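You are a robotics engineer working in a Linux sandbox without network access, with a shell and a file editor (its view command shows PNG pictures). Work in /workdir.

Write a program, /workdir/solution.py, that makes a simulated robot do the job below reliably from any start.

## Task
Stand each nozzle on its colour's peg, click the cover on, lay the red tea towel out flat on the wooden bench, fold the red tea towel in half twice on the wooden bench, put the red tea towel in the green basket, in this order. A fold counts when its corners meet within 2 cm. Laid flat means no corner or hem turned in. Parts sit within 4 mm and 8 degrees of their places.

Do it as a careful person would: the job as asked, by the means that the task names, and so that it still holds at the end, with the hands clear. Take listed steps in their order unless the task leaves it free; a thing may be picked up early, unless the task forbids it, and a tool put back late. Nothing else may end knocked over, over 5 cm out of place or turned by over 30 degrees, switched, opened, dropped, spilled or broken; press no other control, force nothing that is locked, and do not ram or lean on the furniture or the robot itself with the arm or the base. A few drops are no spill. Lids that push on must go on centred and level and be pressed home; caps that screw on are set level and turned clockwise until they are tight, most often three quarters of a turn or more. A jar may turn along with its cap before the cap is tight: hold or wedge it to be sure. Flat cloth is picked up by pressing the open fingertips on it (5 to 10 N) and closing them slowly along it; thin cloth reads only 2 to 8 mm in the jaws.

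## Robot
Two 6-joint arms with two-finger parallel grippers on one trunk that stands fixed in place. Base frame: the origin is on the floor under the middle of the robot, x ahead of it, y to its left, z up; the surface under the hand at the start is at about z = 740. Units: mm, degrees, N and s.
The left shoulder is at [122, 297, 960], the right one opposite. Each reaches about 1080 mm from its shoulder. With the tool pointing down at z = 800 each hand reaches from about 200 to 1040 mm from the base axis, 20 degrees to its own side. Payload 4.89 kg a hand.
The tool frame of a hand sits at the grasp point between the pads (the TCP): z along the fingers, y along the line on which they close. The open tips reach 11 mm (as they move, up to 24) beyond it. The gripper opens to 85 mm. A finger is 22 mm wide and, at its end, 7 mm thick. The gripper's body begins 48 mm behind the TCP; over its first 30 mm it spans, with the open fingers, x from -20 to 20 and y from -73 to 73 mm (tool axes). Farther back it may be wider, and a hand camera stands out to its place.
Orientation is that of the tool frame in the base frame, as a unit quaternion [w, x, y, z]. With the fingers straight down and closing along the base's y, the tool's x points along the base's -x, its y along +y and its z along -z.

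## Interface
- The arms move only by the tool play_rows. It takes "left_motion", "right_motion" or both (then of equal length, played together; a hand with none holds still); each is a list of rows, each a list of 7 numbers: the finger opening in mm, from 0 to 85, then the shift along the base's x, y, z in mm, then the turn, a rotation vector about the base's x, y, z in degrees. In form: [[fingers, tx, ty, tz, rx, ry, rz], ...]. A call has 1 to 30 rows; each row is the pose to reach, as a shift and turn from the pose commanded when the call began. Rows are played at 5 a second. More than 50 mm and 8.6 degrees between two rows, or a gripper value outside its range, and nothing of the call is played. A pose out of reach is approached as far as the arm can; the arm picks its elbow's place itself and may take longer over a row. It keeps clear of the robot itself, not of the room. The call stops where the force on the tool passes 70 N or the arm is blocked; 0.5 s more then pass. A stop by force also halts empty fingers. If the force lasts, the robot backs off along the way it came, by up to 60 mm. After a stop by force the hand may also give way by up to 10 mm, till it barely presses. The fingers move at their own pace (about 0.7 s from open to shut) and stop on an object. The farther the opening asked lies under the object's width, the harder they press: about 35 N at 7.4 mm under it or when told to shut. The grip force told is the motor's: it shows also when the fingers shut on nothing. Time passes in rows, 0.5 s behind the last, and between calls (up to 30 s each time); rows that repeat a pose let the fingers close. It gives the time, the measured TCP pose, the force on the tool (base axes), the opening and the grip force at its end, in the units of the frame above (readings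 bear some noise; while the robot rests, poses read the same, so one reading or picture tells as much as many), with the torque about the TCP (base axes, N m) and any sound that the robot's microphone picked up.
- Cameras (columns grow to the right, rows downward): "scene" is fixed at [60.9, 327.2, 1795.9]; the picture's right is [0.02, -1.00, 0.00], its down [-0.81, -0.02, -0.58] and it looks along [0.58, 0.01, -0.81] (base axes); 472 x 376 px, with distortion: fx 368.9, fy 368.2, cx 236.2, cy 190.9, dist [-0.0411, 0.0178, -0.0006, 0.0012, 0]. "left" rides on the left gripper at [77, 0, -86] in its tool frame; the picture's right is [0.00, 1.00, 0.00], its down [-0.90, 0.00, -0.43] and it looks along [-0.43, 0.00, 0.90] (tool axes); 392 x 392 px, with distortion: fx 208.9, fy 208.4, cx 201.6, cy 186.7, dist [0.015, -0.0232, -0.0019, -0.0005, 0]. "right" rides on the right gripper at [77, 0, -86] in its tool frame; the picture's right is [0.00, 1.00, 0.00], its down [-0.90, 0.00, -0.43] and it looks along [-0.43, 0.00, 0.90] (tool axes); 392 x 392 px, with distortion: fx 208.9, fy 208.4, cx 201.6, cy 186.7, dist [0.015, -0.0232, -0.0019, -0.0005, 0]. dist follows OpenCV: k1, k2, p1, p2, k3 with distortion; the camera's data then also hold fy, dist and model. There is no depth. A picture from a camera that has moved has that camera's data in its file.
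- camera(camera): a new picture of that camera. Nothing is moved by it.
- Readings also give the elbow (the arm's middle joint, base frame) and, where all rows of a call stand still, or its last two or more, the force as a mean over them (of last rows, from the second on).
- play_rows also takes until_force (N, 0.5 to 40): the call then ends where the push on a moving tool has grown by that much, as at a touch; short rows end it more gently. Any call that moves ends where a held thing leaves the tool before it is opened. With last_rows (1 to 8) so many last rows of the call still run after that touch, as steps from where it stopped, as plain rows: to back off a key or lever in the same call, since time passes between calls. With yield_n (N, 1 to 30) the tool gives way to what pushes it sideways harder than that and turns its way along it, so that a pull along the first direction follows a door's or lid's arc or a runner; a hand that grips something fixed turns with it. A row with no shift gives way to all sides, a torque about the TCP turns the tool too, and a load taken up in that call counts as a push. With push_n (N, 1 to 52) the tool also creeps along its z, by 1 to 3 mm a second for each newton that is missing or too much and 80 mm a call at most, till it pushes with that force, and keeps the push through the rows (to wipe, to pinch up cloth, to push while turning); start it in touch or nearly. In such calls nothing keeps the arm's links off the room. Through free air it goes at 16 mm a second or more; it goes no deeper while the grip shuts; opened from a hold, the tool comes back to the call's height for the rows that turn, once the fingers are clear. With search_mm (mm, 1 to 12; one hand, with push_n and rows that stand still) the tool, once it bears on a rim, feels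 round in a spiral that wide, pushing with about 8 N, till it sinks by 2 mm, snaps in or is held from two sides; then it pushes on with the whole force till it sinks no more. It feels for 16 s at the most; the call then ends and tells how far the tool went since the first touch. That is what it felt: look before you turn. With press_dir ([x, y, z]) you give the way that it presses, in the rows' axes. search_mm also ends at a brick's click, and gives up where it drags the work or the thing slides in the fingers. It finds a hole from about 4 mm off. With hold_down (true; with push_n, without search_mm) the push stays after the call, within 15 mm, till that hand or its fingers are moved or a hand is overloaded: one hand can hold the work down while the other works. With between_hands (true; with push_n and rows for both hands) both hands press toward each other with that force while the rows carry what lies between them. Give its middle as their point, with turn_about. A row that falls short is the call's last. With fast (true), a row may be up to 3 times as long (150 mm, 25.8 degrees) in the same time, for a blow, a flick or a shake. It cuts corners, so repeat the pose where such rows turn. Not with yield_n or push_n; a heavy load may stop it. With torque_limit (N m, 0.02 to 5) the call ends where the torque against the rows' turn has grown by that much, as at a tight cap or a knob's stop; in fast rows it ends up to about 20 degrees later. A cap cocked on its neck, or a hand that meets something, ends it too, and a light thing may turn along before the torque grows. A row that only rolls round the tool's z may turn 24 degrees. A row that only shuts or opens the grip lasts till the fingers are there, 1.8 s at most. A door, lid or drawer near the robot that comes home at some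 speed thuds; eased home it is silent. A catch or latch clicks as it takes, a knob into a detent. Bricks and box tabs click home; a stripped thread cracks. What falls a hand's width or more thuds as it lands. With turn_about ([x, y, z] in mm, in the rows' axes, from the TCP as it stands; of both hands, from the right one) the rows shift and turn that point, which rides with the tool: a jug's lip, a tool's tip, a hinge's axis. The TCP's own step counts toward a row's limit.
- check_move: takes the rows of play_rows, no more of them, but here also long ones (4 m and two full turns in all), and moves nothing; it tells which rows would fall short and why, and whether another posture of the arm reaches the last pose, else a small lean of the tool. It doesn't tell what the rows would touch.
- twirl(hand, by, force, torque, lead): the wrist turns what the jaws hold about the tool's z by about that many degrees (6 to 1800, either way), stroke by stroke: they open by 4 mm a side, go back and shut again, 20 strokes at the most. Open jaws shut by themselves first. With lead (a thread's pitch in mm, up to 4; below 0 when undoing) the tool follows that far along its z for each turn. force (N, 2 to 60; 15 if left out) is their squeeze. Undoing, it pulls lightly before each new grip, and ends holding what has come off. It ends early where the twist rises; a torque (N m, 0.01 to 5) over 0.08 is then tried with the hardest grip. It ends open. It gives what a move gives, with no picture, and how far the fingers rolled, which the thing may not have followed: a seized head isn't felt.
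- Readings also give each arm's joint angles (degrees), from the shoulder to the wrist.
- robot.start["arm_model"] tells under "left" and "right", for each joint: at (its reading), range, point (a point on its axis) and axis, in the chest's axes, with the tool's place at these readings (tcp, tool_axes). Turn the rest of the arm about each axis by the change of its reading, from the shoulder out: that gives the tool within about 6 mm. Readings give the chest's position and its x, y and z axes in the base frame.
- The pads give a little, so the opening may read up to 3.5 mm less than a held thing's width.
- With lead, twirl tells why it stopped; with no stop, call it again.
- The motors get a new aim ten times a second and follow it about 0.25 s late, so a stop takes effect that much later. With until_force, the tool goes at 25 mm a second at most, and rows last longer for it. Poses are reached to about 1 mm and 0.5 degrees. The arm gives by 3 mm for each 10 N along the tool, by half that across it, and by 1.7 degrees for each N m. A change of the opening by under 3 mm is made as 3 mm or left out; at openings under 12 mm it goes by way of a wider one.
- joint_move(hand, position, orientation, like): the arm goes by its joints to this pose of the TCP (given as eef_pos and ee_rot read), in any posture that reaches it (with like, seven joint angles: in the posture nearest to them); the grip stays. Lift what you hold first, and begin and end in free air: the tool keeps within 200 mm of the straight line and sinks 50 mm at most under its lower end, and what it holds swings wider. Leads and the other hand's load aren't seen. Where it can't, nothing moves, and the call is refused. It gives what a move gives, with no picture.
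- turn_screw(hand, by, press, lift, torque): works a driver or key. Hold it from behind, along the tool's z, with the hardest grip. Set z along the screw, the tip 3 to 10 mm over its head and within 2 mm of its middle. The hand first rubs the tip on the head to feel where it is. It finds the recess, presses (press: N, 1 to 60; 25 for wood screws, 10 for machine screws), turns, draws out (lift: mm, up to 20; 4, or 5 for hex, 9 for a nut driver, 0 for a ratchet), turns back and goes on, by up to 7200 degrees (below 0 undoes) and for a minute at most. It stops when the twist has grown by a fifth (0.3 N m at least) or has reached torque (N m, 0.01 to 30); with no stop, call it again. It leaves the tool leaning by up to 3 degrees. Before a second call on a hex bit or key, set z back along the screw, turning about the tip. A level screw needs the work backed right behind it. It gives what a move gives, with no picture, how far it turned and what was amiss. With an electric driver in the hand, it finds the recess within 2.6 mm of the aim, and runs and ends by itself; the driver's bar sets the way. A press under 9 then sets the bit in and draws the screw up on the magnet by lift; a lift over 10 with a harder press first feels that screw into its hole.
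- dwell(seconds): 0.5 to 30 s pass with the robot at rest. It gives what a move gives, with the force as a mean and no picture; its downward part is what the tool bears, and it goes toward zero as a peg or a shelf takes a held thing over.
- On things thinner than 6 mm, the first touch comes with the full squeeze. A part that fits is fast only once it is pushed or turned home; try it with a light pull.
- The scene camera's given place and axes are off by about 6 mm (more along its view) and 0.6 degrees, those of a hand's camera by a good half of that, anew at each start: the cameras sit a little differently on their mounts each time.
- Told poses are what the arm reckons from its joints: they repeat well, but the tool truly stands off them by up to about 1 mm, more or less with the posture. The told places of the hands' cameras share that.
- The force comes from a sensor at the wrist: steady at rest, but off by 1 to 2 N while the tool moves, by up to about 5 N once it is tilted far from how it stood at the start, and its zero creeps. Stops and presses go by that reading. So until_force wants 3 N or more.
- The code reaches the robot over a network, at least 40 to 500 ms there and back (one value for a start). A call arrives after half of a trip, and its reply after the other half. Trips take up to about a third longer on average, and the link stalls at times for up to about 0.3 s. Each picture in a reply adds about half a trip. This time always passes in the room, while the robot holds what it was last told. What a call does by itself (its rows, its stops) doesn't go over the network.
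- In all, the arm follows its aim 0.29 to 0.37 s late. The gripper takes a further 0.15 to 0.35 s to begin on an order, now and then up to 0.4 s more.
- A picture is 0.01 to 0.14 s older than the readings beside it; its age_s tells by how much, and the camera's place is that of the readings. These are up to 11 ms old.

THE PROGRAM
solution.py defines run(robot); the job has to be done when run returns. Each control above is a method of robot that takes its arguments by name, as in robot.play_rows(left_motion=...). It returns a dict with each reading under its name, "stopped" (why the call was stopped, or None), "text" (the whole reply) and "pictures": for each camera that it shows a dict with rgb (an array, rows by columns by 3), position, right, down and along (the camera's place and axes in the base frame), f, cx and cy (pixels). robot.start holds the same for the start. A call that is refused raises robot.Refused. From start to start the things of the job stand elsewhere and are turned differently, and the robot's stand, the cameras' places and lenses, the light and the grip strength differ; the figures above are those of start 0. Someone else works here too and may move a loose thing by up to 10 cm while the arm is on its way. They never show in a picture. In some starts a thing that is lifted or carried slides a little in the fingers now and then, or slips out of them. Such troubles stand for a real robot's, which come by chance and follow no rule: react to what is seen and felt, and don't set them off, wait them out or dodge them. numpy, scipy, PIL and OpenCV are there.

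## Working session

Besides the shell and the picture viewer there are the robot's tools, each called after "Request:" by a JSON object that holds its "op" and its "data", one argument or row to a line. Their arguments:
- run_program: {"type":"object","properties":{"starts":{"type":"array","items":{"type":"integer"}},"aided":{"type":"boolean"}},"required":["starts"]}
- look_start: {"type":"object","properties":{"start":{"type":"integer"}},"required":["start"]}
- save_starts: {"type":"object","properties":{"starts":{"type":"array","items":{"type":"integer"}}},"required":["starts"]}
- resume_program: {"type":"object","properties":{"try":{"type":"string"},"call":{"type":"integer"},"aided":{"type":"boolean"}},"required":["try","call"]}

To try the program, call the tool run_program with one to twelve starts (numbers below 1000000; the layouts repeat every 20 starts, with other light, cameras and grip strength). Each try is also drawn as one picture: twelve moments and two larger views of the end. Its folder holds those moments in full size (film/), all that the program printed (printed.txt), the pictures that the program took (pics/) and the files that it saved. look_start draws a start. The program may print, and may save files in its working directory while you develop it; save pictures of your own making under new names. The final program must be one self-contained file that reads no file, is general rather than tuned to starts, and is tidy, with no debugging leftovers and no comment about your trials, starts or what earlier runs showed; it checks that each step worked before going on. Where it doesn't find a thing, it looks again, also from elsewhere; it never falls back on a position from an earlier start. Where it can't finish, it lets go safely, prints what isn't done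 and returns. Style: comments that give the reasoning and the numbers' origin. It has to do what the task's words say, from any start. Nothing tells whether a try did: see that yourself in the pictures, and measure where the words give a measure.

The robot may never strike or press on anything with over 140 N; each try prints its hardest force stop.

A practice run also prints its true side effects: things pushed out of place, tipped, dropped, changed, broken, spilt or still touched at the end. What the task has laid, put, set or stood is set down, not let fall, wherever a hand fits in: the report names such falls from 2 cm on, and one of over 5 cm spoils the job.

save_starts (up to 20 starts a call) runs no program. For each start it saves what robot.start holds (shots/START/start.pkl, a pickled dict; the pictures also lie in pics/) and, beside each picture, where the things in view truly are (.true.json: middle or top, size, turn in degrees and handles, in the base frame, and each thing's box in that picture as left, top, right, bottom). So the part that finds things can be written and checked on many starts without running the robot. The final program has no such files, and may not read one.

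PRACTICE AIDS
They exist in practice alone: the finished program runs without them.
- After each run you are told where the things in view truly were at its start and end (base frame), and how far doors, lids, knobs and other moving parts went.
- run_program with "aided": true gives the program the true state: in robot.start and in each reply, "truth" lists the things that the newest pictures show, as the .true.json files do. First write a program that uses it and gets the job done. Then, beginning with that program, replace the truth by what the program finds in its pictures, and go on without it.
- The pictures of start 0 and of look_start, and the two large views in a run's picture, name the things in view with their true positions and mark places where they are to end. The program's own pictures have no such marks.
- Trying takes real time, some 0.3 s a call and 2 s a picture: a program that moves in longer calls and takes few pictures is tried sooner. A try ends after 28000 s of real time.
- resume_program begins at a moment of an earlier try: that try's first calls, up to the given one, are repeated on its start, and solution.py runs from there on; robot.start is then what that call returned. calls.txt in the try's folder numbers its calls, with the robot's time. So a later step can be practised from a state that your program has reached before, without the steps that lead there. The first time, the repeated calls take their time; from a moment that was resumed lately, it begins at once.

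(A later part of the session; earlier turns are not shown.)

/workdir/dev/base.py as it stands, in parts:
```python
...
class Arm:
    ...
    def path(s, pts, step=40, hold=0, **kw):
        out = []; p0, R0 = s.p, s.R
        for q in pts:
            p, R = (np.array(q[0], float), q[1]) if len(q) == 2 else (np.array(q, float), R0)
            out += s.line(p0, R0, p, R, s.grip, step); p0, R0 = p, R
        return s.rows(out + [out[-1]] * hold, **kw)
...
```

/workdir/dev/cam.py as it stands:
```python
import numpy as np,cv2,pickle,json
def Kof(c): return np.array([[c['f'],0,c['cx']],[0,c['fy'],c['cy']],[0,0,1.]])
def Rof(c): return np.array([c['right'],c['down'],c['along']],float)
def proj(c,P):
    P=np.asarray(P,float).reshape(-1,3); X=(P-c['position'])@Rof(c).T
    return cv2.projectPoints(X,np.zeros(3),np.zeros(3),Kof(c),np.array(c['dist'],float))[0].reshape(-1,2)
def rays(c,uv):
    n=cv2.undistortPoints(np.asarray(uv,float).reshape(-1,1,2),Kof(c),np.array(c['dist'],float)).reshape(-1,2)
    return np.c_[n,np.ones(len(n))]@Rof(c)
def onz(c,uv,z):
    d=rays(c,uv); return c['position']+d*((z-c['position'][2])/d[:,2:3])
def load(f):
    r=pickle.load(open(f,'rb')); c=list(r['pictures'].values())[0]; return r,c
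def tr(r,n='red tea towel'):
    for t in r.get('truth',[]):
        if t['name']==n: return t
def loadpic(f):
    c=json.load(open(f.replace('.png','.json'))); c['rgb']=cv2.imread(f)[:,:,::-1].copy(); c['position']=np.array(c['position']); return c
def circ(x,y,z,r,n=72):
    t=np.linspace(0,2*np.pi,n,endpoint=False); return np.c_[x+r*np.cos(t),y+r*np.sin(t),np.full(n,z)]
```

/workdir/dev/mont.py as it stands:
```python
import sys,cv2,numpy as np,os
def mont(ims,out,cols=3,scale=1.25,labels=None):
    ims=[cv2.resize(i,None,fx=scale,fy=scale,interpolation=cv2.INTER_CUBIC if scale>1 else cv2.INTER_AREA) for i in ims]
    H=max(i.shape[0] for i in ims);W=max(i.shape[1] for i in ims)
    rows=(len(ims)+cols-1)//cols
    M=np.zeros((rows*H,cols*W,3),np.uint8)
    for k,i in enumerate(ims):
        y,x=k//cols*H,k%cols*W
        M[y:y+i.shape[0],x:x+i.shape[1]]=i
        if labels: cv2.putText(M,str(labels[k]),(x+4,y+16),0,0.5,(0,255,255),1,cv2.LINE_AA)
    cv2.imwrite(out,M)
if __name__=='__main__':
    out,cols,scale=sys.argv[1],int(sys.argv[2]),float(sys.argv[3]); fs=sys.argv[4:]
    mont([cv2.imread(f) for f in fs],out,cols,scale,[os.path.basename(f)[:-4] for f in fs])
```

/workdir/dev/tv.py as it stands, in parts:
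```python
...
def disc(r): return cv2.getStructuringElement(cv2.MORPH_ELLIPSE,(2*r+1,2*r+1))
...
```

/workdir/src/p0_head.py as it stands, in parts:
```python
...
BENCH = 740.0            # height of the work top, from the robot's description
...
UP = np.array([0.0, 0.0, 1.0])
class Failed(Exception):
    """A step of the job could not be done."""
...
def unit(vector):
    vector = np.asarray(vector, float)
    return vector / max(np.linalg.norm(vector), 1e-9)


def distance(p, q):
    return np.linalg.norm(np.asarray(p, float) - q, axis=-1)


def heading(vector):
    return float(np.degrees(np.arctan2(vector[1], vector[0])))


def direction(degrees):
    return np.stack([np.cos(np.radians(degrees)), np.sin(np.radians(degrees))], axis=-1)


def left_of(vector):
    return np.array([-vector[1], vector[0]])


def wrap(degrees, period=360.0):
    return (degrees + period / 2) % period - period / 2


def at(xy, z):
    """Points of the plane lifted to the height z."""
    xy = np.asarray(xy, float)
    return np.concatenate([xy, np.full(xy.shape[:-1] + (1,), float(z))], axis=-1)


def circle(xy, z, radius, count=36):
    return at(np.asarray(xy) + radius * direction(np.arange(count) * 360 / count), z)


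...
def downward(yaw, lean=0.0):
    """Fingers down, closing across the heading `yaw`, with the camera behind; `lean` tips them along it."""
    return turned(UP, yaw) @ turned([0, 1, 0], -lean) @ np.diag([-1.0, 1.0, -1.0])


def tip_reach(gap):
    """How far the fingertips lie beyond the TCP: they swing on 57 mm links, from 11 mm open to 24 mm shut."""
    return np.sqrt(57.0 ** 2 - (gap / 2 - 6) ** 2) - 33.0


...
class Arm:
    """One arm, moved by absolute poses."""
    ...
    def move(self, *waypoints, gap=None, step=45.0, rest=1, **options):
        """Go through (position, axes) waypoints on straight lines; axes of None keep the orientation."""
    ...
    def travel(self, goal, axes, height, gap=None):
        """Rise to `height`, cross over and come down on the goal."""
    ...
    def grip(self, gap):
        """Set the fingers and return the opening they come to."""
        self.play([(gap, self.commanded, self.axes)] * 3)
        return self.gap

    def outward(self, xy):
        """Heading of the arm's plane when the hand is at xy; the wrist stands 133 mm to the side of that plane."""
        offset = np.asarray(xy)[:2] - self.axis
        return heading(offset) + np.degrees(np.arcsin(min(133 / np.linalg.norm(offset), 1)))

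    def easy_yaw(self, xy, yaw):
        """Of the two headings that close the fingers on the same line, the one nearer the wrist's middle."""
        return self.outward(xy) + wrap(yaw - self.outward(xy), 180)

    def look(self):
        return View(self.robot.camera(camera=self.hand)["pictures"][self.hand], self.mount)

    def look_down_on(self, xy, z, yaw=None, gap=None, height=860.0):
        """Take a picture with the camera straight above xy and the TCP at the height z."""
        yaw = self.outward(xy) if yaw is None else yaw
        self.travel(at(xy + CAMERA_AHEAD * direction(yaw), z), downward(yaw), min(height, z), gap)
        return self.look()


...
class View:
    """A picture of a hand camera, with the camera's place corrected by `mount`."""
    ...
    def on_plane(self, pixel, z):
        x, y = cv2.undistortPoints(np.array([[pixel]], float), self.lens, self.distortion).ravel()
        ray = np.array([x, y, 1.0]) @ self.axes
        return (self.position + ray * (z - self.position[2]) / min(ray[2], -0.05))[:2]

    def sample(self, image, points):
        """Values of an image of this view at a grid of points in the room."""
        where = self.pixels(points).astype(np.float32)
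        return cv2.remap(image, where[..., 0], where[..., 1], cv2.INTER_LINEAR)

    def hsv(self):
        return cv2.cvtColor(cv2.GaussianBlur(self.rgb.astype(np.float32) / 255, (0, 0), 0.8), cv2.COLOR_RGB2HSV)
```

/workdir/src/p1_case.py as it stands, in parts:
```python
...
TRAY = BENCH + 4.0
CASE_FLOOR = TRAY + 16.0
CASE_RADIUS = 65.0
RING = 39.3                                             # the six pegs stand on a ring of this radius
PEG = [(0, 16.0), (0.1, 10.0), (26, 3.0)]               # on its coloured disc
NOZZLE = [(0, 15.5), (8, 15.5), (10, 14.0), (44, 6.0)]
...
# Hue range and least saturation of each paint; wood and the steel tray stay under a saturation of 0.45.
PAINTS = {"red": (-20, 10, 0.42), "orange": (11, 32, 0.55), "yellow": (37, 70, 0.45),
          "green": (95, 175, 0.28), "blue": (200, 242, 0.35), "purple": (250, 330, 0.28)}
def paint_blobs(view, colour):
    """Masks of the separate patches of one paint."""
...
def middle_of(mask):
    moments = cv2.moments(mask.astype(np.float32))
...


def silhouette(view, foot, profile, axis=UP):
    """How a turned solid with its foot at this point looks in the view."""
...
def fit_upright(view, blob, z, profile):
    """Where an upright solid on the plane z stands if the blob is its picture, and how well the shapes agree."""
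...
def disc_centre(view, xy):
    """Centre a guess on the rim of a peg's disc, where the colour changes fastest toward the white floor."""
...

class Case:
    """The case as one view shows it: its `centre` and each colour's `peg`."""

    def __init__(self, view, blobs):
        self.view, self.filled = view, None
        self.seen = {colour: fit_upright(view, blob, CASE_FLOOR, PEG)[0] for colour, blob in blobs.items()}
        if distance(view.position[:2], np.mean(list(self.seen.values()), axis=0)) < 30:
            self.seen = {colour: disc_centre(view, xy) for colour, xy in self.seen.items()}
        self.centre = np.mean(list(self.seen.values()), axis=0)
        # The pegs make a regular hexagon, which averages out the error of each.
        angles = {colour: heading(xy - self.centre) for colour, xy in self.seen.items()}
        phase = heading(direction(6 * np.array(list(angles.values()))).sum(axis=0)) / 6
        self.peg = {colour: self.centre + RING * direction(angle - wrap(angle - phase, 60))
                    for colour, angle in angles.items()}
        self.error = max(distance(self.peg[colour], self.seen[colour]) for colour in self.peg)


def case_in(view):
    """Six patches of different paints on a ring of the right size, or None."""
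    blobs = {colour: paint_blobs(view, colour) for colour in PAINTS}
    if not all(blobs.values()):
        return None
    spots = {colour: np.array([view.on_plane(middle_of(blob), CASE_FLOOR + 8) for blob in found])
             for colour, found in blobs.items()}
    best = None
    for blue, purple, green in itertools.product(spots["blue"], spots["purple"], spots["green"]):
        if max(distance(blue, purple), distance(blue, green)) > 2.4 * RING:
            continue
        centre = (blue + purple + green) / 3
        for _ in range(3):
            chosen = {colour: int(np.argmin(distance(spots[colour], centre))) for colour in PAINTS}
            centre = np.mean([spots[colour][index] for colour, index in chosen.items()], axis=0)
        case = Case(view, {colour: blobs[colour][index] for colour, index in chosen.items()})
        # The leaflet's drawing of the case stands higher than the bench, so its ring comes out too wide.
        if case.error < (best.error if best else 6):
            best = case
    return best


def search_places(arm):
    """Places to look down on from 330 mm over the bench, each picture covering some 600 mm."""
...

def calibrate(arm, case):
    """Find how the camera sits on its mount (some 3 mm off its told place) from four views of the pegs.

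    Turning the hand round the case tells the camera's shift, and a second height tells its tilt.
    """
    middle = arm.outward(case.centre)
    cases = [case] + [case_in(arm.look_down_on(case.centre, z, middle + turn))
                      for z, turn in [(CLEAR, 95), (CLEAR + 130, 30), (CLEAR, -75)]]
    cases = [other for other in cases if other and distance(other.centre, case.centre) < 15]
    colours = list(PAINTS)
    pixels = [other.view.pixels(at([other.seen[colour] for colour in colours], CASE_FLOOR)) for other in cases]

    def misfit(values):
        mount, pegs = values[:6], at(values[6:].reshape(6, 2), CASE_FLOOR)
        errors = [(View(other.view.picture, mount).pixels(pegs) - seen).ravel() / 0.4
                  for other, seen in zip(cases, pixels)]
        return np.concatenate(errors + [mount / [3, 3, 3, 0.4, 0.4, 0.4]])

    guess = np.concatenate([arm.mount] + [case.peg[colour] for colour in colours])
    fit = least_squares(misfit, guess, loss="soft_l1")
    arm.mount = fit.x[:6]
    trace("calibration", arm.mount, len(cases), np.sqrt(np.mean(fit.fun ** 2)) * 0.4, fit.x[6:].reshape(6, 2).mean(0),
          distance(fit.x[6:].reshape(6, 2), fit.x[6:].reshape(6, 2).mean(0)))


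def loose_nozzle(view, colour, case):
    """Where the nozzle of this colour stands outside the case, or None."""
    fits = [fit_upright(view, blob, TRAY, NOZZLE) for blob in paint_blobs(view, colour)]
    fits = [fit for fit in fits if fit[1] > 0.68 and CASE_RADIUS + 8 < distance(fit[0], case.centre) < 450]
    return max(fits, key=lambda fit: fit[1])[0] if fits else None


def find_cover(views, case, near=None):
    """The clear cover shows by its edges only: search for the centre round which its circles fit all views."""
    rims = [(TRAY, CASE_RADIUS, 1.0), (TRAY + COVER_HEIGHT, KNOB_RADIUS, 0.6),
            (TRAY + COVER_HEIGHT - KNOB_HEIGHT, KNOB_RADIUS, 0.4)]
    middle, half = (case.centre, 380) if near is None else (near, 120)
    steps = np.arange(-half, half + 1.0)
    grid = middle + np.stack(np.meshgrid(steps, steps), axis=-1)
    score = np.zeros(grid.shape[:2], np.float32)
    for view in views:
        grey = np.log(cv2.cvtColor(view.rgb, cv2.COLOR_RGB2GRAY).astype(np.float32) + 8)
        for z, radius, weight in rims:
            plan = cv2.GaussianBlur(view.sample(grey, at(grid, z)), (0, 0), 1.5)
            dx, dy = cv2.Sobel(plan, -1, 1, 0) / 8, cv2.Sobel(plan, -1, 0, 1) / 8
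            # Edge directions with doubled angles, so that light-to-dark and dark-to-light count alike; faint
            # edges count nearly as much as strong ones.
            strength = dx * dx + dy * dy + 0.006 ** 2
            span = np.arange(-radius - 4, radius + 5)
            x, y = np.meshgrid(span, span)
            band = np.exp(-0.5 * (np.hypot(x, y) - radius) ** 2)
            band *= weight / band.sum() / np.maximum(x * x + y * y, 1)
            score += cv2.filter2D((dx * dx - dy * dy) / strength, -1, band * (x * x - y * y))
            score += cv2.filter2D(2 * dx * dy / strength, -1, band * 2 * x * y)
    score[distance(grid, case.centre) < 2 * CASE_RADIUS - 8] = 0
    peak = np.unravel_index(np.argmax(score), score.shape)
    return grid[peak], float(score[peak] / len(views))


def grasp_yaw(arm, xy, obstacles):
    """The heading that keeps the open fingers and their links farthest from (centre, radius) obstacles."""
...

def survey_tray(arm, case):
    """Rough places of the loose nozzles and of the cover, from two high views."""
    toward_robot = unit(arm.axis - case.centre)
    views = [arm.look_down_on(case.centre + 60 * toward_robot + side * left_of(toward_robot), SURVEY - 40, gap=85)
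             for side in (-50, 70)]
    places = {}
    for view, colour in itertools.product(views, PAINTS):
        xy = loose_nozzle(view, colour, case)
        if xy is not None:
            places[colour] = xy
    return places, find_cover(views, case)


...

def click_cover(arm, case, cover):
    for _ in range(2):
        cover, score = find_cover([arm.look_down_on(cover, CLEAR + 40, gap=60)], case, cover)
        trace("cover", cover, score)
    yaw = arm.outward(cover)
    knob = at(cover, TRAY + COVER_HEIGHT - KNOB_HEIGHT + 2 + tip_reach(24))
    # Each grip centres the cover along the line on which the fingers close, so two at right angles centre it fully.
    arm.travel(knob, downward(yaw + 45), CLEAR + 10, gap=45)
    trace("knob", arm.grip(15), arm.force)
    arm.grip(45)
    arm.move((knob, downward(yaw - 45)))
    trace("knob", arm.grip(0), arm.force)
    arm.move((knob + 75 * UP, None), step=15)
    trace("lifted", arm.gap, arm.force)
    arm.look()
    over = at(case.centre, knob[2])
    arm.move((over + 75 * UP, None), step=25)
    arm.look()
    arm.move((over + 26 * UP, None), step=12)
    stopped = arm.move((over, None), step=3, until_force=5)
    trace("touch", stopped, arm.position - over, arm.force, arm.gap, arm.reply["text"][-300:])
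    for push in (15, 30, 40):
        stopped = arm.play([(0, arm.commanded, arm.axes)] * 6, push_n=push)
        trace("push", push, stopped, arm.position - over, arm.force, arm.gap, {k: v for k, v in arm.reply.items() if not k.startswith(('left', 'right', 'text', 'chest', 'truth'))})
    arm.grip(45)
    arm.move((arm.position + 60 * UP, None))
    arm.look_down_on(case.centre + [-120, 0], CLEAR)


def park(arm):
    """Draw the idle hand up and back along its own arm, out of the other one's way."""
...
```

```bash
cd /workdir; python3 - <<'E'
s=open('src/p1_case.py').read()
a=s.index('class Case:'); b=s.index('def calibrate')
s=s[:a]+'''class Case:
    """The case as one view shows it: its `centre` and each colour's `peg`."""

    def __init__(self, view, blobs):
        self.view = view
        self.seen = {colour: fit_upright(view, blob, CASE_FLOOR, PEG)[0] for colour, blob in blobs.items()}
        self.from_above = distance(view.position[:2], np.mean(list(self.seen.values()), axis=0)) < 25
        if self.from_above:
            self.seen = {colour: disc_centre(view, xy) for colour, xy in self.seen.items()}
        self.centre = np.mean(list(self.seen.values()), axis=0)
        # The pegs make a regular hexagon, which averages out the error of each.
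        angles = {colour: heading(xy - self.centre) for colour, xy in self.seen.items()}
        phase = heading(direction(6 * np.array(list(angles.values()))).sum(axis=0)) / 6
        self.peg = {colour: self.centre + RING * direction(angle - wrap(angle - phase, 60))
                    for colour, angle in angles.items()}
        self.error = max(distance(self.peg[colour], self.seen[colour]) for colour in self.peg)

    def mouth(self, colour):
        """Brightness at the place of a seated nozzle's tip, over that of the paint round it."""
        value = self.view.hsv()[..., 2]
        tip = np.array([circle(self.peg[colour], CASE_FLOOR + NOZZLE[-1][0], radius) for radius in (0.5, 1.5, 2.5)])
        paint = circle(self.peg[colour], CASE_FLOOR + 10, 12.5)[None]
        return float(np.percentile(self.view.sample(value, tip), 20) / np.median(self.view.sample(value, paint)))

    def empty(self):
        """Colours with no nozzle seated: a nozzle shows its dark mouth, where a bare peg is as bright as its disc."""
        return [colour for colour in PAINTS if self.mouth(colour) > 0.65]


def case_in(view):
    """Six patches of different paints on a ring of the right size, or None."""
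    blobs = {colour: sorted(paint_blobs(view, colour), key=np.sum, reverse=True) for colour in PAINTS}
    if not all(blobs.values()):
        return None
    spots = {colour: np.array([view.on_plane(middle_of(blob), CASE_FLOOR + 8) for blob in found])
             for colour, found in blobs.items()}
    best = None
    for four in itertools.product(*(spots[colour] for colour in ("yellow", "green", "blue", "purple"))):
        rough = np.mean(four, axis=0)
        if distance(four, rough).max() > 1.5 * RING:
            continue
        # Of each paint take the largest patch there; the pale rim of the orange disc can pass for red.
        chosen = {colour: blobs[colour][np.argmax(distance(spots[colour], rough) < 1.7 * RING)] for colour in PAINTS}
        case = Case(view, chosen)
        # The leaflet's drawing of the case stands high over the bench, so its ring comes out too wide.
        if case.error < (best.error if best else 6):
            best = case
    return best


SURVEY = BENCH + 340.0     # the fingers pass over the leaflet, the tallest thing on the bench (265 mm)
CLEAR = BENCH + 120.0      # the fingers pass over the cover on its case (90 mm)


def search_places(arm):
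    """Places all over the arm's reach; a picture from the survey height covers some 600 mm."""
    return [arm.axis + reach * direction(angle)
            for reach, angle in [(450, -22), (450, 15), (650, -15), (480, -45), (650, 15), (450, 50)]]


def measure_case(arm, near, yaw=None):
    """The case from straight above, if it is about there."""
    for _ in range(3):
        case = case_in(arm.look_down_on(near, CLEAR + 10, yaw))
        if case is None or case.from_above:
            return case
        near = case.centre
    return None


def find_case(arm, near=None, yaw=None):
    """Measure the case where it last was, or else search for it from high up."""
    case = None if near is None else measure_case(arm, near, yaw)
    for place in search_places(arm):
        if case:
            break
        rough = case_in(arm.look_down_on(place, SURVEY, height=SURVEY))
        case = rough and measure_case(arm, rough.centre)
    if case is None:
        raise Failed("the nozzle case was not found")
    return case


'''+s[b:]
a=s.index('def loose_nozzle'); b=s.index('def find_cover')
s=s[:a]+'''def loose_nozzles(view, colour, case):
    """Places outside the case where the view may show the nozzle of this colour standing."""
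    blobs, places = paint_blobs(view, colour), []
    for blob in blobs:
        xy, agreement = fit_upright(view, blob, TRAY, NOZZLE)
        if agreement > 0.7 and CASE_RADIUS + 8 < distance(xy, case.centre) < 450:
            # A red check of the towel has others round it; a nozzle stands alone.
            around = silhouette(view, at(xy, TRAY + 10), [(0, 42), (1, 42)]) > 0.5
            if sum((other & around).any() for other in blobs) == 1:
                places.append(xy)
    return places


def agreed(sightings):
    """A place that two views give alike.  What is drawn on the leaflet stands higher and shifts between views."""
    for first, second in itertools.combinations(sightings, 2):
        for p, q in itertools.product(first, second):
            if distance(p, q) < 5:
                return (p + q) / 2
    return None


'''+s[b:]
a=s.index('def survey_tray'); b=s.index('def click_cover')
s=s[:a]+'''def survey_tray(arm, case, colours):
    """Places of the loose nozzles and of the cover.  Views are added round the case until all are seen twice."""
    back = unit(arm.axis - case.centre)
    views, sightings = [], {colour: [] for colour in colours}
    # The camera looks ahead, so it stands on the robot's side of what it is to see.
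    for nearer, side in [(190, 60), (190, -60), (90, 0), (270, 0), (140, 150), (140, -170), (0, -70), (0, 70)]:
        place = case.centre + nearer * back + side * left_of(back)
        place = arm.axis + unit(place - arm.axis) * max(distance(place, arm.axis), 300)
        views.append(arm.look_down_on(place, SURVEY - 30, gap=85, height=SURVEY - 30))
        for colour in colours:
            sightings[colour].append(loose_nozzles(views[-1], colour, case))
        places = {colour: agreed(sightings[colour]) for colour in colours}
        places = {colour: xy for colour, xy in places.items() if xy is not None}
        cover, score = find_cover(views[-2:], case)
        trace("survey", list(places), cover, score)
        if len(views) > 1 and len(places) == len(colours) and score > 0.9:
            break
    return places, cover


def pick_nozzle(arm, colour, xy, yaw, case):
    """Take the nozzle by its foot, the only part of it that is not a cone.  Returns whether it is held."""
    axes = downward(yaw)
    arm.travel(at(xy, TRAY + 100), axes, CLEAR, gap=50)
    # It may have been moved while the arm was on its way.
    seen = [place for place in loose_nozzles(arm.look(), colour, case) if distance(place, xy) < 10]
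    if not seen:
        return False
    trace(colour, "nozzle", seen[0], distance(seen[0], xy))
    touch = at(seen[0], TRAY + tip_reach(50))
    if arm.move((touch + 55 * UP, axes), (touch + 6 * UP, axes), step=20):
        return False
    # The foot is only 8 mm high, so feel for the surface.  The tips reach 2.5 mm farther as they close on it.
    arm.move((touch - 8 * UP, axes), step=3, rest=0, until_force=4)
    trace("touch", arm.position - touch)
    held = False
    if arm.position[2] < touch[2] + 3:
        arm.move((at(seen[0], arm.position[2] + 3.5), axes), rest=0)
        held = 26 < arm.grip(20) < 33
    trace("gripped", arm.gap, arm.position, arm.force)
    if not held:
        arm.grip(50)
    return held


def place_nozzle(arm, colour, case):
    """Lower the held nozzle over its peg.  Returns the case as last seen."""
    def yaw():
        # The nozzles leave 8 mm between neighbours, so one finger goes inside the ring and one outside.
        return arm.easy_yaw(case.centre, heading(case.peg[colour] - case.centre) + 90)

    case = find_case(arm, case.centre, yaw())
    trace("case", case.centre, case.error, np.array([case.mouth(c) * 10 for c in PAINTS]), arm.gap)
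    if arm.gap < 26:
        return case
    axes = downward(yaw())
    seat = at(case.peg[colour], CASE_FLOOR + 1 + tip_reach(31))
    arm.travel(seat + 45 * UP, axes, CLEAR - 20)
    arm.move((seat + 14 * UP, axes), step=15)
    arm.move((seat - 4 * UP, axes), step=3, rest=0, until_force=4)
    trace("set", arm.position - seat, arm.gap)
    arm.grip(41)
    arm.move((arm.position + 55 * UP, None), step=20, rest=0)
    return case


def stand_nozzles(arm):
    """Returns the filled case and where the cover was seen."""
    case = find_case(arm)
    calibrate(arm, case)
    case = find_case(arm, case.centre)
    for _ in range(4):
        places, cover = survey_tray(arm, case, case.empty())
        for colour in list(places):
            xy = places.pop(colour)
            obstacles = [(other, 16) for other in places.values()] + [(cover, CASE_RADIUS), (case.centre, 45)]
            if pick_nozzle(arm, colour, xy, grasp_yaw(arm, xy, obstacles), case):
                case = place_nozzle(arm, colour, case)
        case = find_case(arm, case.centre)
        trace("case", case.centre, case.error, np.array([case.mouth(c) * 10 for c in PAINTS]))
        if not case.empty():
            return case, cover
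    raise Failed("no nozzle stands on these pegs: " + ", ".join(case.empty()))


'''+s[b:]
s=s.replace('RING = 39.3 ','RING = 39.0 ').replace('"red": (-20, 10, 0.42), "orange": (11, 32, 0.55)','"red": (-20, 9, 0.42), "orange": (10, 32, 0.55)')
open('src/p1_case.py','w').write(s)
E
cat > /workdir/dev/r1.py <<'E'
def run(robot):
    arm = Arm(robot, "left"); _ARM.append(arm)
    park(Arm(robot, "right"))
    case, cover = stand_nozzles(arm)
    click_cover(arm, case, cover)
E
cat > dev/hook.py <<'E'


np.set_printoptions(precision=1, suppress=True, linewidth=200)
_ARM = []
def trace(*a):
    def f(x):
        return ('%.2f' % x) if isinstance(x, float) else x
    print('[%.0f]' % (_ARM[0].reply['clock'] if _ARM else 0), *map(f, a), file=open('trace.txt', 'a'))
E
cat src/p0_head.py src/p1_case.py dev/hook.py dev/r1.py > solution.py
python3 - <<'E'
import sys,time,glob; sys.path.insert(0,'dev')
from cam import loadpic
exec(open('solution.py').read())
for s in (0,2,5,11):
  for f in sorted(glob.glob(f'runs/012_start{s}/pics/*left.png'))[1:19]:
    v=View(loadpic(f),np.zeros(6)); c=case_in(v)
    if c and c.from_above: print(f[9:-9],c.centre,round(c.error,1),np.array([c.mouth(k)*10 for k in PAINTS]))
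    elif c: print(f[9:-9],c.centre,round(c.error,1),{n[:3]:len(loose_nozzles(v,n,c)) for n in PAINTS})
    else: print(f[9:-9],'-',end='; ')
E
```

```text
start0/pics/003 [610.9 223.2] 1.1 {'red': 1, 'ora': 0, 'yel': 0, 'gre': 1, 'blu': 2, 'pur': 1}
start0/pics/006 [611.1 223. ] 0.7 [10.4 10.8 10.4 11.4 10.9 10.4]
start0/pics/009 -; start0/pics/011 -; start0/pics/014 [613.8 225.3] 1.1 {'red': 1, 'ora': 1, 'yel': 0, 'gre': 1, 'blu': 1, 'pur': 1}
start0/pics/016 [611.1 223.1] 0.5 [10.1 11.1 10.6 11.3 11.  10. ]
start0/pics/019 [617.3 219.8] 0.4 [10.3 10.8 10.4 10.3  9.2  8.3]
start0/pics/021 [612.1 221.6] 0.1 [10.2 10.  10.3 10.1  9.9  9.1]
start0/pics/024 [613.6 228. ] 1.0 [ 9.9 10.5 10.9 10.2  0.   9.3]
start0/pics/026 [610.5 223.2] 0.8 {'red': 1, 'ora': 0, 'yel': 1, 'gre': 0, 'blu': 1, 'pur': 0}
start0/pics/029 [611.4 223.8] 1.0 {'red': 1, 'ora': 0, 'yel': 1, 'gre': 0, 'blu': 2, 'pur': 1}
start0/pics/032 -; start0/pics/037 [611.6 226.3] 0.7 [10.2 11.4 10.6 10.7 10.1  9.5]
start0/pics/047 -; start0/pics/052 [615.6 219.4] 0.9 [ 3.4 10.6 10.  10.5  8.9  8.7]
start0/pics/054 [611.1 224.3] 0.3 [ 4.7 10.6 10.7 10.4  9.9  9.3]
start0/pics/057 [615.7 219.4] 0.8 [ 3.7 10.4 10.1 10.   9.   8.8]
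start0/pics/060 [611.1 224.2] 0.3 [ 4.7 10.4 11.  10.7 10.7  9.1]
start2/pics/004 [612.6 364. ] 0.7 {'red': 1, 'ora': 0, 'yel': 1, 'gre': 1, 'blu': 1, 'pur': 1}
start2/pics/006 [614.4 362.8] 0.3 [10.7 10.7 10.4 11.5 12.  11.5]
start2/pics/009 [616.3 366.6] 0.7 [10.7 10.6 10.5 10.5 10.3  9.4]
start2/pics/011 [614.8 363.9] 0.1 [12.1 10.6 10.5 10.9 11.2 11.2]
start2/pics/014 [610.9 364. ] 0.6 [ 9.6 10.2 10.7 11.1  0.  10.2]
start2/pics/016 [613.9 363.9] 0.6 {'red': 2, 'ora': 0, 'yel': 2, 'gre': 0, 'blu': 1, 'pur': 0}
start2/pics/019 [613.  363.8] 0.2 {'red': 1, 'ora': 0, 'yel': 2, 'gre': 0, 'blu': 1, 'pur': 1}
start2/pics/021 -; start2/pics/027 [611.5 363.3] 0.5 [10.2 10.9 10.8 11.5 11.5 10.6]
start2/pics/036 -; start2/pics/041 [615.7 365.2] 1.2 [ 3.7 10.5 10.1 10.6 10.3  9.8]
start2/pics/050 -; start2/pics/052 -; start2/pics/057 [615.9 364.9] 1.1 [ 3.3 10.9  3.9 10.9 10.5 10.8]
start2/pics/066 [613.5 363.3] 1.4 {'red': 1, 'ora': 0, 'yel': 1, 'gre': 0, 'blu': 1, 'pur': 0}
start2/pics/069 [613.1 364.1] 0.9 {'red': 1, 'ora': 0, 'yel': 1, 'gre': 0, 'blu': 1, 'pur': 0}
start2/pics/071 -; start2/pics/074 -; start5/pics/003 [645.5 115.2] 0.8 {'red': 1, 'ora': 2, 'yel': 1, 'gre': 1, 'blu': 1, 'pur': 1}
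start5/pics/006 [645.3 117.8] 1.5 [12.1 10.9 10.9 11.7 12.1 11.5]
start5/pics/008 [649.5 114.5] 1.2 [10.7 10.4 10.2 10.5 10.5 10.1]
start5/pics/011 [645.7 116. ] 0.5 [11.  10.6 10.3 10.5 11.5 10.9]
start5/pics/013 [647.7 121.1] 0.6 [11.4 10.5 10.7 10.9  0.2 10.7]
start5/pics/016 [644.7 116.7] 1.0 {'red': 1, 'ora': 0, 'yel': 1, 'gre': 0, 'blu': 1, 'pur': 0}
start5/pics/018 [645.9 118. ] 0.9 {'red': 2, 'ora': 0, 'yel': 1, 'gre': 0, 'blu': 1, 'pur': 1}
start5/pics/021 -; start5/pics/026 [646.  119.5] 0.5 [11.1 11.6 10.8 11.3 11.4 10.9]
start5/pics/035 -; start5/pics/040 [648.3 121.5] 2.0 [ 3.2 10.8 10.3 10.8 10.6 10.5]
start5/pics/050 -; start5/pics/055 [645.1 116. ] 2.7 [ 3.3 11.2  3.  12.2 12.2 10.7]
start5/pics/064 -; start5/pics/069 [648.3 114. ] 2.6 [ 3.  11.2  3.2 10.9  2.5 10.7]
start5/pics/078 [644.3 116.5] 2.5 {'red': 0, 'ora': 0, 'yel': 0, 'gre': 0, 'blu': 0, 'pur': 0}
start5/pics/080 [645.6 118.6] 1.9 {'red': 1, 'ora': 0, 'yel': 0, 'gre': 0, 'blu': 0, 'pur': 0}
start5/pics/083 -; start11/pics/003 [722.8 257.2] 0.4 {'red': 0, 'ora': 1, 'yel': 0, 'gre': 1, 'blu': 1, 'pur': 1}
start11/pics/006 [723.2 258.2] 0.9 [11.  11.1 10.2 10.8 10.8 10.4]
start11/pics/008 [722.2 259.9] 0.9 [10.1 10.3 10.4 10.2  9.8  8.9]
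start11/pics/011 [724.  258.6] 0.4 [10.7 10.  10.3 10.7 11.1 10.2]
start11/pics/013 [721.8 257.5] 1.0 [ 9.4  9.8 10.6 10.7 11.4  9.2]
start11/pics/016 [724.1 257.8] 0.5 {'red': 1, 'ora': 0, 'yel': 1, 'gre': 0, 'blu': 1, 'pur': 1}
start11/pics/018 [722.9 256.8] 0.5 {'red': 1, 'ora': 0, 'yel': 1, 'gre': 0, 'blu': 2, 'pur': 1}
start11/pics/021 -; start11/pics/026 [722.5 257.4] 0.8 [ 9.8  9.6 10.2 11.1 10.8 10. ]
start11/pics/035 -; start11/pics/040 [723.8 258.9] 0.8 [ 3.7 10.4 10.2 10.5  9.9  9.3]
start11/pics/049 -; start11/pics/054 [725.3 257.7] 0.9 [ 3.6 10.8  3.6 11.4 10.1 10.3]
start11/pics/063 -; start11/pics/068 [724.5 259.2] 0.8 [ 3.5 10.7  3.8 10.7  3.4  9.6]
start11/pics/070 [725.8 255.9] 0.8 [ 4.9 11.1  5.9 11.2  5.4 11.8]
start11/pics/073 [724.5 259.1] 0.9 [ 3.2 10.6  3.7 11.   3.3  9.7]
start11/pics/075 [725.7 256.2] 1.0 [ 5.3 11.   4.8 11.2  5.5 11.8]
```

```bash
cd /workdir; python3 - <<'E'
import sys,time,glob; sys.path.insert(0,'dev')
from cam import loadpic
from mont import mont
exec(open('solution.py').read())
ims=[]
for f in ['0/pics/003','0/pics/009','0/pics/011','5/pics/069','11/pics/003','5/pics/078']:
    v=View(loadpic(f'runs/012_start{f}_left.png'),np.zeros(6))
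    print(f,{n:[round(fit_upright(v,b,TRAY,NOZZLE)[1],2) for b in paint_blobs(v,n)][:3] for n in PAINTS})
    im=cv2.resize(v.rgb[:260,:,::-1],None,fx=2,fy=2)
    for n in PAINTS:
        for b in paint_blobs(v,n):
            cs,_=cv2.findContours(cv2.resize(b.astype(np.uint8),None,fx=2,fy=2,interpolation=cv2.INTER_NEAREST),cv2.RETR_EXTERNAL,cv2.CHAIN_APPROX_NONE); cv2.drawContours(im,cs,-1,(255,255,0),1)
    ims.append(im)
mont(ims,'tmp/a.png',2,1)
E
```

```text
0/pics/003 {'red': [0.81, 0.53, 0.42], 'orange': [0.21, 0.33, 0.18], 'yellow': [0.67, 0.42, 0.69], 'green': [0.8, 0.8, 0.19], 'blue': [0.82, 0.94, 0.26], 'purple': [0.83, 0.87, 0.66]}
0/pics/009 {'red': [0.38, 0.15, 0.22], 'orange': [], 'yellow': [], 'green': [0.71, 0.02], 'blue': [0.68], 'purple': [0.8]}
0/pics/011 {'red': [0.39, 0.28, 0.1], 'orange': [0.7, 0.67], 'yellow': [0.76, 0.47, 0.71], 'green': [0.95, 0.2, 0.05], 'blue': [0.92, 0.26, 0.82], 'purple': [0.69, 0.73]}
5/pics/069 {'red': [0.8, 0.1, 0.47], 'orange': [0.85, 0.51], 'yellow': [0.84], 'green': [0.93, 0.36], 'blue': [0.84], 'purple': [0.89, 0.21, 0.21]}
11/pics/003 {'red': [0.63, 0.45, 0.4], 'orange': [0.86, 0.77, 0.26], 'yellow': [0.57, 0.37, 0.25], 'green': [0.73, 0.51, 0.1], 'blue': [0.77, 0.65, 0.6], 'purple': [0.8, 0.71, 0.51]}
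5/pics/078 {'red': [0.93, 0.42, 0.34], 'orange': [0.63], 'yellow': [0.95, 0.13, 0.23], 'green': [0.65, 0.05, 0.45], 'blue': [0.93], 'purple': [0.93]}
```

View /workdir/tmp/a.png

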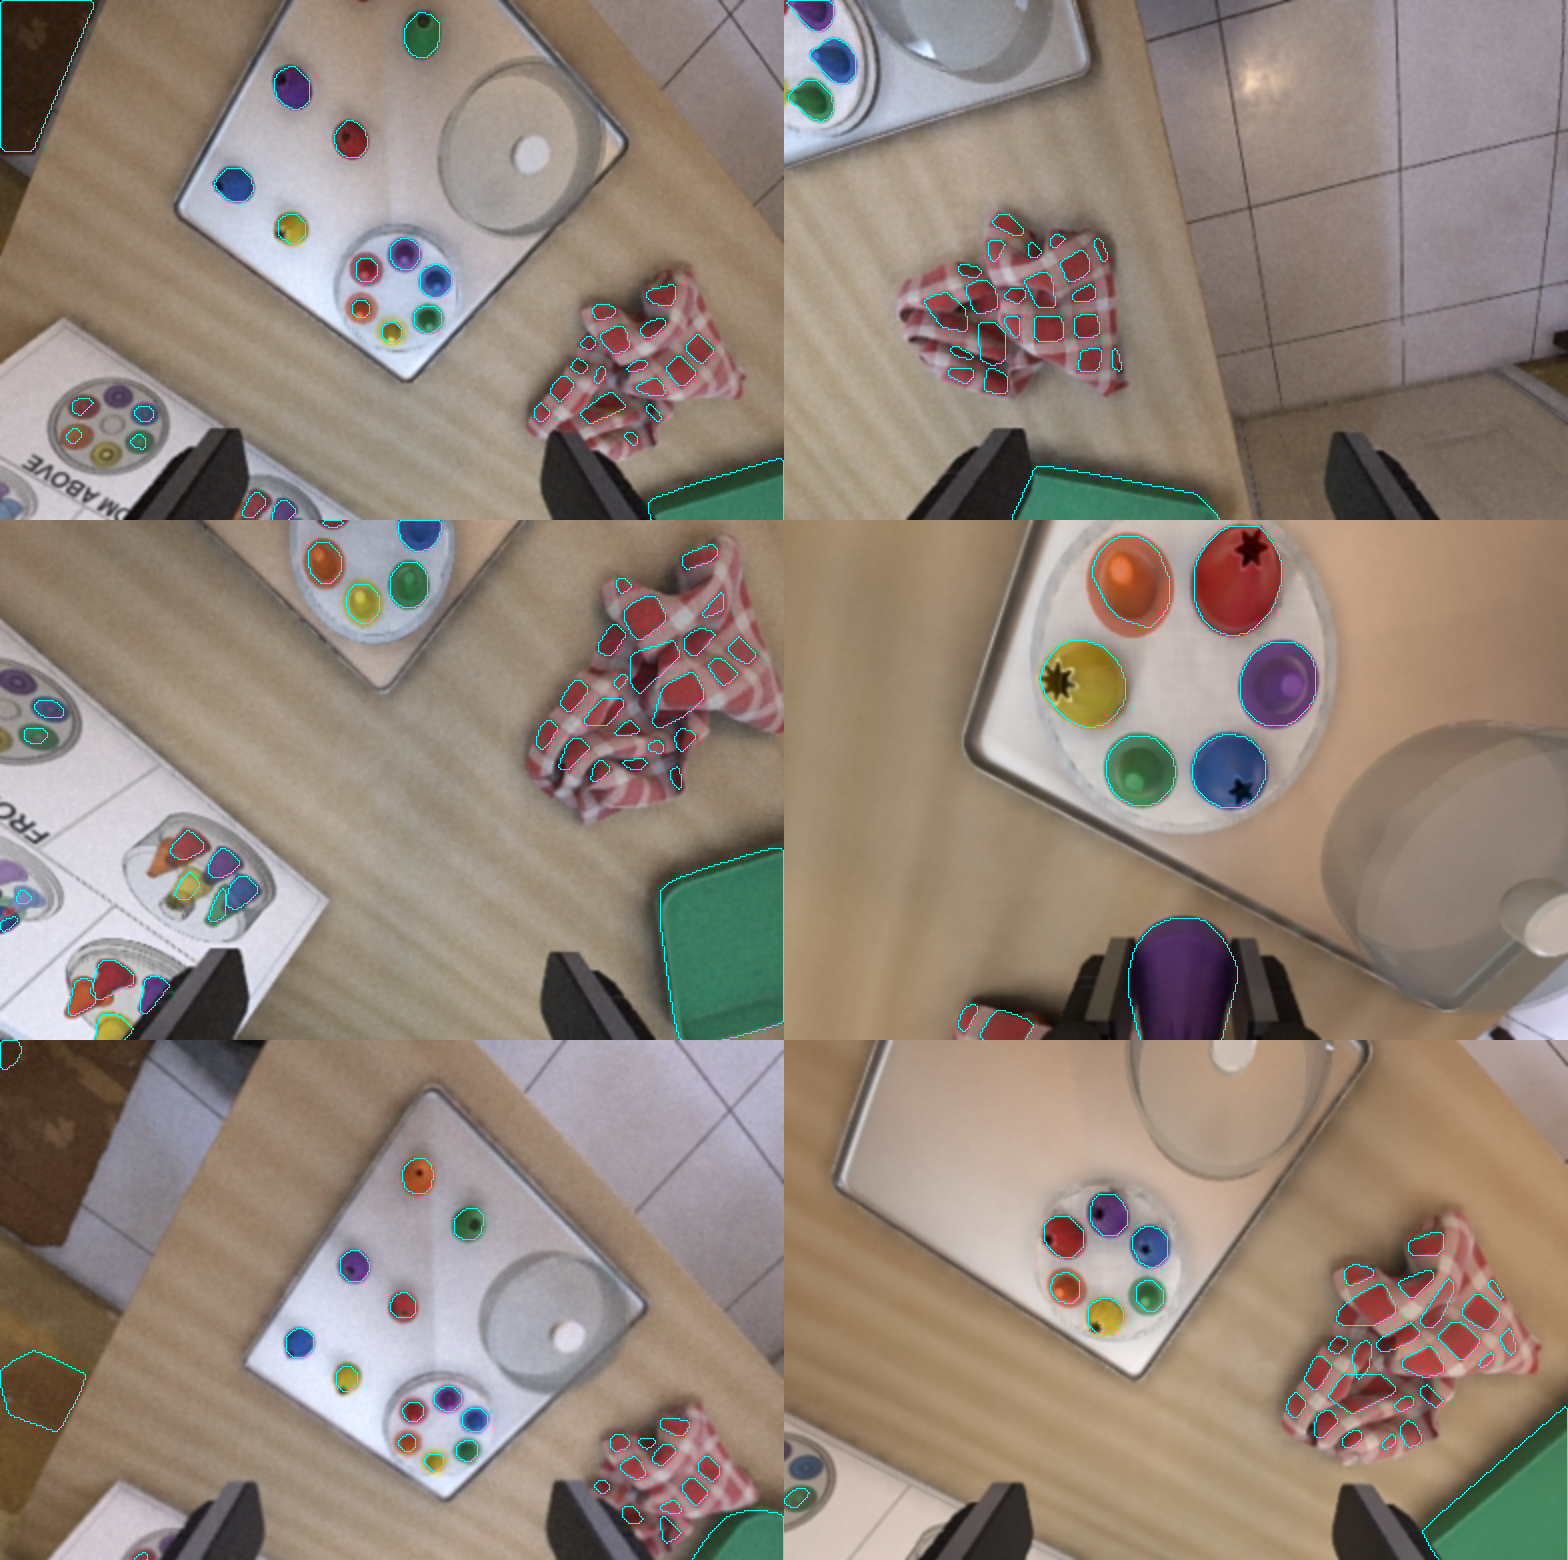

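```bash
cd /workdir; python3 - <<'E'
s=open('src/p1_case.py').read()
s=s.replace('def loose_nozzles(view, colour, case):','def loose_nozzles(view, colour, case, least):').replace('if agreement > 0.7 and','if agreement > least and')
s=s.replace('loose_nozzles(views[-1], colour, case)','loose_nozzles(views[-1], colour, case, 0.52)').replace('loose_nozzles(arm.look(), colour, case)','loose_nozzles(arm.look(), colour, case, 0.68)')
s=s.replace('''def measure_case(arm, near, yaw=None):
    """The case from straight above, if it is about there."""
    for _ in range(3):
        case = case_in(arm.look_down_on(near, CLEAR + 10, yaw))
''','''def measure_case(arm, near, yaw=None, z=CLEAR + 25):
    """The case from straight above, if it is about there."""
    yaw = arm.outward(near) if yaw is None else yaw
    for _ in range(3):
        # The picture ends 16 degrees behind the vertical, so stand back a little to keep every tip in it.
        case = case_in(arm.look_down_on(near - 6 * direction(yaw), z, yaw))
''')
s=s.replace('''    cases = [case] + [case_in(arm.look_down_on(case.centre, z, middle + turn))
''','''    cases = [case] + [measure_case(arm, case.centre, middle + turn, z)
''').replace('[(CLEAR, 95), (CLEAR + 130, 30), (CLEAR, -75)]','[(CLEAR + 10, 95), (CLEAR + 130, 30), (CLEAR + 10, -75)]')
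s=s.replace('''arm.reply["text"][-300:])''','''arm.reply.get("sound"))''')
open('src/p1_case.py','w').write(s)
E
cat src/p0_head.py src/p1_case.py dev/hook.py dev/r1.py > solution.py
```

```text
(no output)
```

Request:
{"op": "run_program", "data": {
  "starts": [20,25,31]
}}

```text
start 20: the program ran to its end; ended at 250 s after 146 calls; force stops 0; side effects: none; picture: runs/013_start20/film.png
truly, at the start (base frame, mm): red piping nozzle middle [477.0, 197.0, 766.0], turned -135.0 degrees; orange piping nozzle middle [368.0, 222.0, 766.0], turned -135.0 degrees; yellow piping nozzle middle [544.0, 130.0, 766.0], turned -135.0 degrees; green piping nozzle middle [410.0, 264.0, 766.0], turned -135.0 degrees; blue piping nozzle middle [502.0, 88.0, 766.0], turned -135.0 degrees; purple piping nozzle middle [435.0, 155.0, 766.0], turned -135.0 degrees; case cover middle [504.0, 334.0, 784.0], turned -135.0 degrees; red tea towel middle [741.0, 460.0, 759.0], its own corners [[838.0, 461.0, 741.0], [822.0, 387.0, 741.0], [622.0, 502.0, 741.0], [749.0, 606.0, 741.0]], 26% lying open; wooden bench top [890.0, 327.0, 740.0], turned -135.0 degrees; towel basket top [979.0, 673.0, 744.0], turned -162.0 degrees; nozzle leaflet middle [830.0, -63.0, 873.0], turned -139.0 degrees; nozzle case middle [614.0, 224.0, 765.0], turned -135.0 degrees; nozzle tray middle [511.0, 231.0, 746.0], turned -135.0 degrees
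truly, at the end (base frame, mm): red piping nozzle middle [593.0, 192.0, 782.0], turned 106.0 degrees; orange piping nozzle middle [631.0, 182.0, 782.0], turned 167.0 degrees; yellow piping nozzle middle [657.0, 209.0, 782.0], turned -97.0 degrees; green piping nozzle middle [648.0, 246.0, 782.0], turned 151.0 degrees; blue piping nozzle middle [610.0, 257.0, 782.0], turned -98.0 degrees; purple piping nozzle middle [583.0, 230.0, 782.0], turned -41.0 degrees; case cover middle [620.0, 220.0, 793.0], turned -135.0 degrees; red tea towel middle [741.0, 460.0, 759.0], its own corners [[838.0, 461.0, 741.0], [822.0, 387.0, 741.0], [622.0, 502.0, 741.0], [749.0, 606.0, 741.0]], 26% lying open; wooden bench top [890.0, 327.0, 740.0], turned -135.0 degrees; towel basket top [979.0, 673.0, 744.0], turned -162.0 degrees; nozzle case middle [620.0, 220.0, 765.0], turned -135.0 degrees; nozzle tray middle [512.0, 231.0, 746.0], turned -135.0 degrees; nozzle leaflet middle [830.0, -63.0, 873.0], turned -139.0 degrees

start 25: the program crashed; ended at 214 s after 129 calls; force stops 0; side effects: none; picture: runs/013_start25/film.png
truly, at the start (base frame, mm): red piping nozzle middle [513.0, 91.0, 766.0], turned -135.0 degrees; orange piping nozzle middle [403.0, 116.0, 766.0], turned -135.0 degrees; yellow piping nozzle middle [580.0, 24.0, 766.0], turned -135.0 degrees; green piping nozzle middle [445.0, 158.0, 766.0], turned -135.0 degrees; blue piping nozzle middle [537.0, -18.0, 766.0], turned -135.0 degrees; purple piping nozzle middle [470.0, 49.0, 766.0], turned -135.0 degrees; case cover middle [540.0, 228.0, 784.0], turned -135.0 degrees; red tea towel middle [777.0, 354.0, 759.0], its own corners [[874.0, 355.0, 741.0], [857.0, 281.0, 741.0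], [657.0, 396.0, 741.0], [785.0, 500.0, 741.0]], 26% lying open; wooden bench top [925.0, 221.0, 740.0], turned -135.0 degrees; towel basket top [989.0, 544.0, 744.0], turned -133.0 degrees; nozzle case middle [650.0, 118.0, 765.0], turned -135.0 degrees; nozzle tray middle [547.0, 125.0, 746.0], turned -135.0 degrees; nozzle leaflet middle [896.0, -212.0, 873.0], turned -135.0 degrees
truly, at the end (base frame, mm): red piping nozzle middle [625.0, 89.0, 782.0], turned -69.0 degrees; orange piping nozzle middle [662.0, 79.0, 782.0], turned -136.0 degrees; yellow piping nozzle middle [690.0, 106.0, 782.0], turned 109.0 degrees; green piping nozzle middle [680.0, 144.0, 782.0], turned 157.0 degrees; blue piping nozzle middle [537.0, -18.0, 766.0], turned -135.0 degrees; purple piping nozzle middle [470.0, 49.0, 766.0], turned -135.0 degrees; case cover middle [540.0, 228.0, 784.0], turned -135.0 degrees; red tea towel middle [777.0, 354.0, 759.0], its own corners [[874.0, 355.0, 741.0], [857.0, 281.0, 741.0], [657.0, 396.0, 741.0], [785.0, 500.0, 741.0]], 26% lying open; wooden bench top [925.0, 221.0, 740.0], turned -135.0 degrees; towel basket top [989.0, 544.0, 744.0], turned -133.0 degrees; nozzle case middle [652.0, 117.0, 765.0], turned -135.0 degrees; nozzle tray middle [547.0, 125.0, 746.0], turned -135.0 degrees; nozzle leaflet middle [896.0, -212.0, 873.0], turned -135.0 degrees
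Traceback (most recent call last):
  File "solution.py", line 586, in run
    case, cover = stand_nozzles(arm)
                  ~~~~~~~~~~~~~^^^^^
  File "solution.py", line 539, in stand_nozzles
    raise Failed("no nozzle stands on these pegs: " + ", ".join(case.empty()))
<run_path>.Failed: no nozzle stands on these pegs: blue, purple

start 31: the program ran to its end; ended at 200 s after 119 calls; force stops 0; side effects: none; picture: runs/013_start31/film.png
truly, at the start (base frame, mm): red piping nozzle middle [583.0, 233.0, 766.0], turned -135.0 degrees; orange piping nozzle middle [474.0, 257.0, 766.0], turned -135.0 degrees; yellow piping nozzle middle [651.0, 165.0, 766.0], turned -135.0 degrees; green piping nozzle middle [516.0, 300.0, 766.0], turned -135.0 degrees; blue piping nozzle middle [608.0, 123.0, 766.0], turned -135.0 degrees; purple piping nozzle middle [541.0, 190.0, 766.0], turned -135.0 degrees; case cover middle [610.0, 370.0, 784.0], turned -135.0 degrees; red tea towel middle [846.0, 495.0, 759.0], its own corners [[944.0, 497.0, 741.0], [928.0, 422.0, 741.0], [731.0, 543.0, 741.0], [847.0, 643.0, 741.0]], 26% lying open; wooden bench top [996.0, 362.0, 740.0], turned -135.0 degrees; towel basket top [1039.0, 665.0, 744.0], turned -111.0 degrees; nozzle tray middle [617.0, 267.0, 746.0], turned -135.0 degrees; nozzle case middle [721.0, 260.0, 765.0], turned -135.0 degrees
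truly, at the end (base frame, mm): red piping nozzle middle [701.0, 231.0, 782.0], turned 114.0 degrees; orange piping nozzle middle [739.0, 221.0, 782.0], turned -150.0 degrees; yellow piping nozzle middle [766.0, 249.0, 782.0], turned -91.0 degrees; green piping nozzle middle [756.0, 286.0, 782.0], turned 151.0 degrees; blue piping nozzle middle [718.0, 296.0, 782.0], turned -98.0 degrees; purple piping nozzle middle [691.0, 269.0, 782.0], turned -48.0 degrees; case cover middle [728.0, 259.0, 793.0], turned -135.0 degrees; red tea towel middle [846.0, 495.0, 759.0], its own corners [[944.0, 497.0, 741.0], [928.0, 422.0, 741.0], [731.0, 543.0, 741.0], [847.0, 643.0, 741.0]], 26% lying open; wooden bench top [996.0, 362.0, 740.0], turned -135.0 degrees; towel basket top [1039.0, 665.0, 744.0], turned -111.0 degrees; nozzle case middle [728.0, 259.0, 765.0], turned -134.0 degrees; nozzle tray middle [617.0, 266.0, 746.0], turned -135.0 degrees; nozzle leaflet middle [969.0, -50.0, 873.0], turned -135.0 degrees
```

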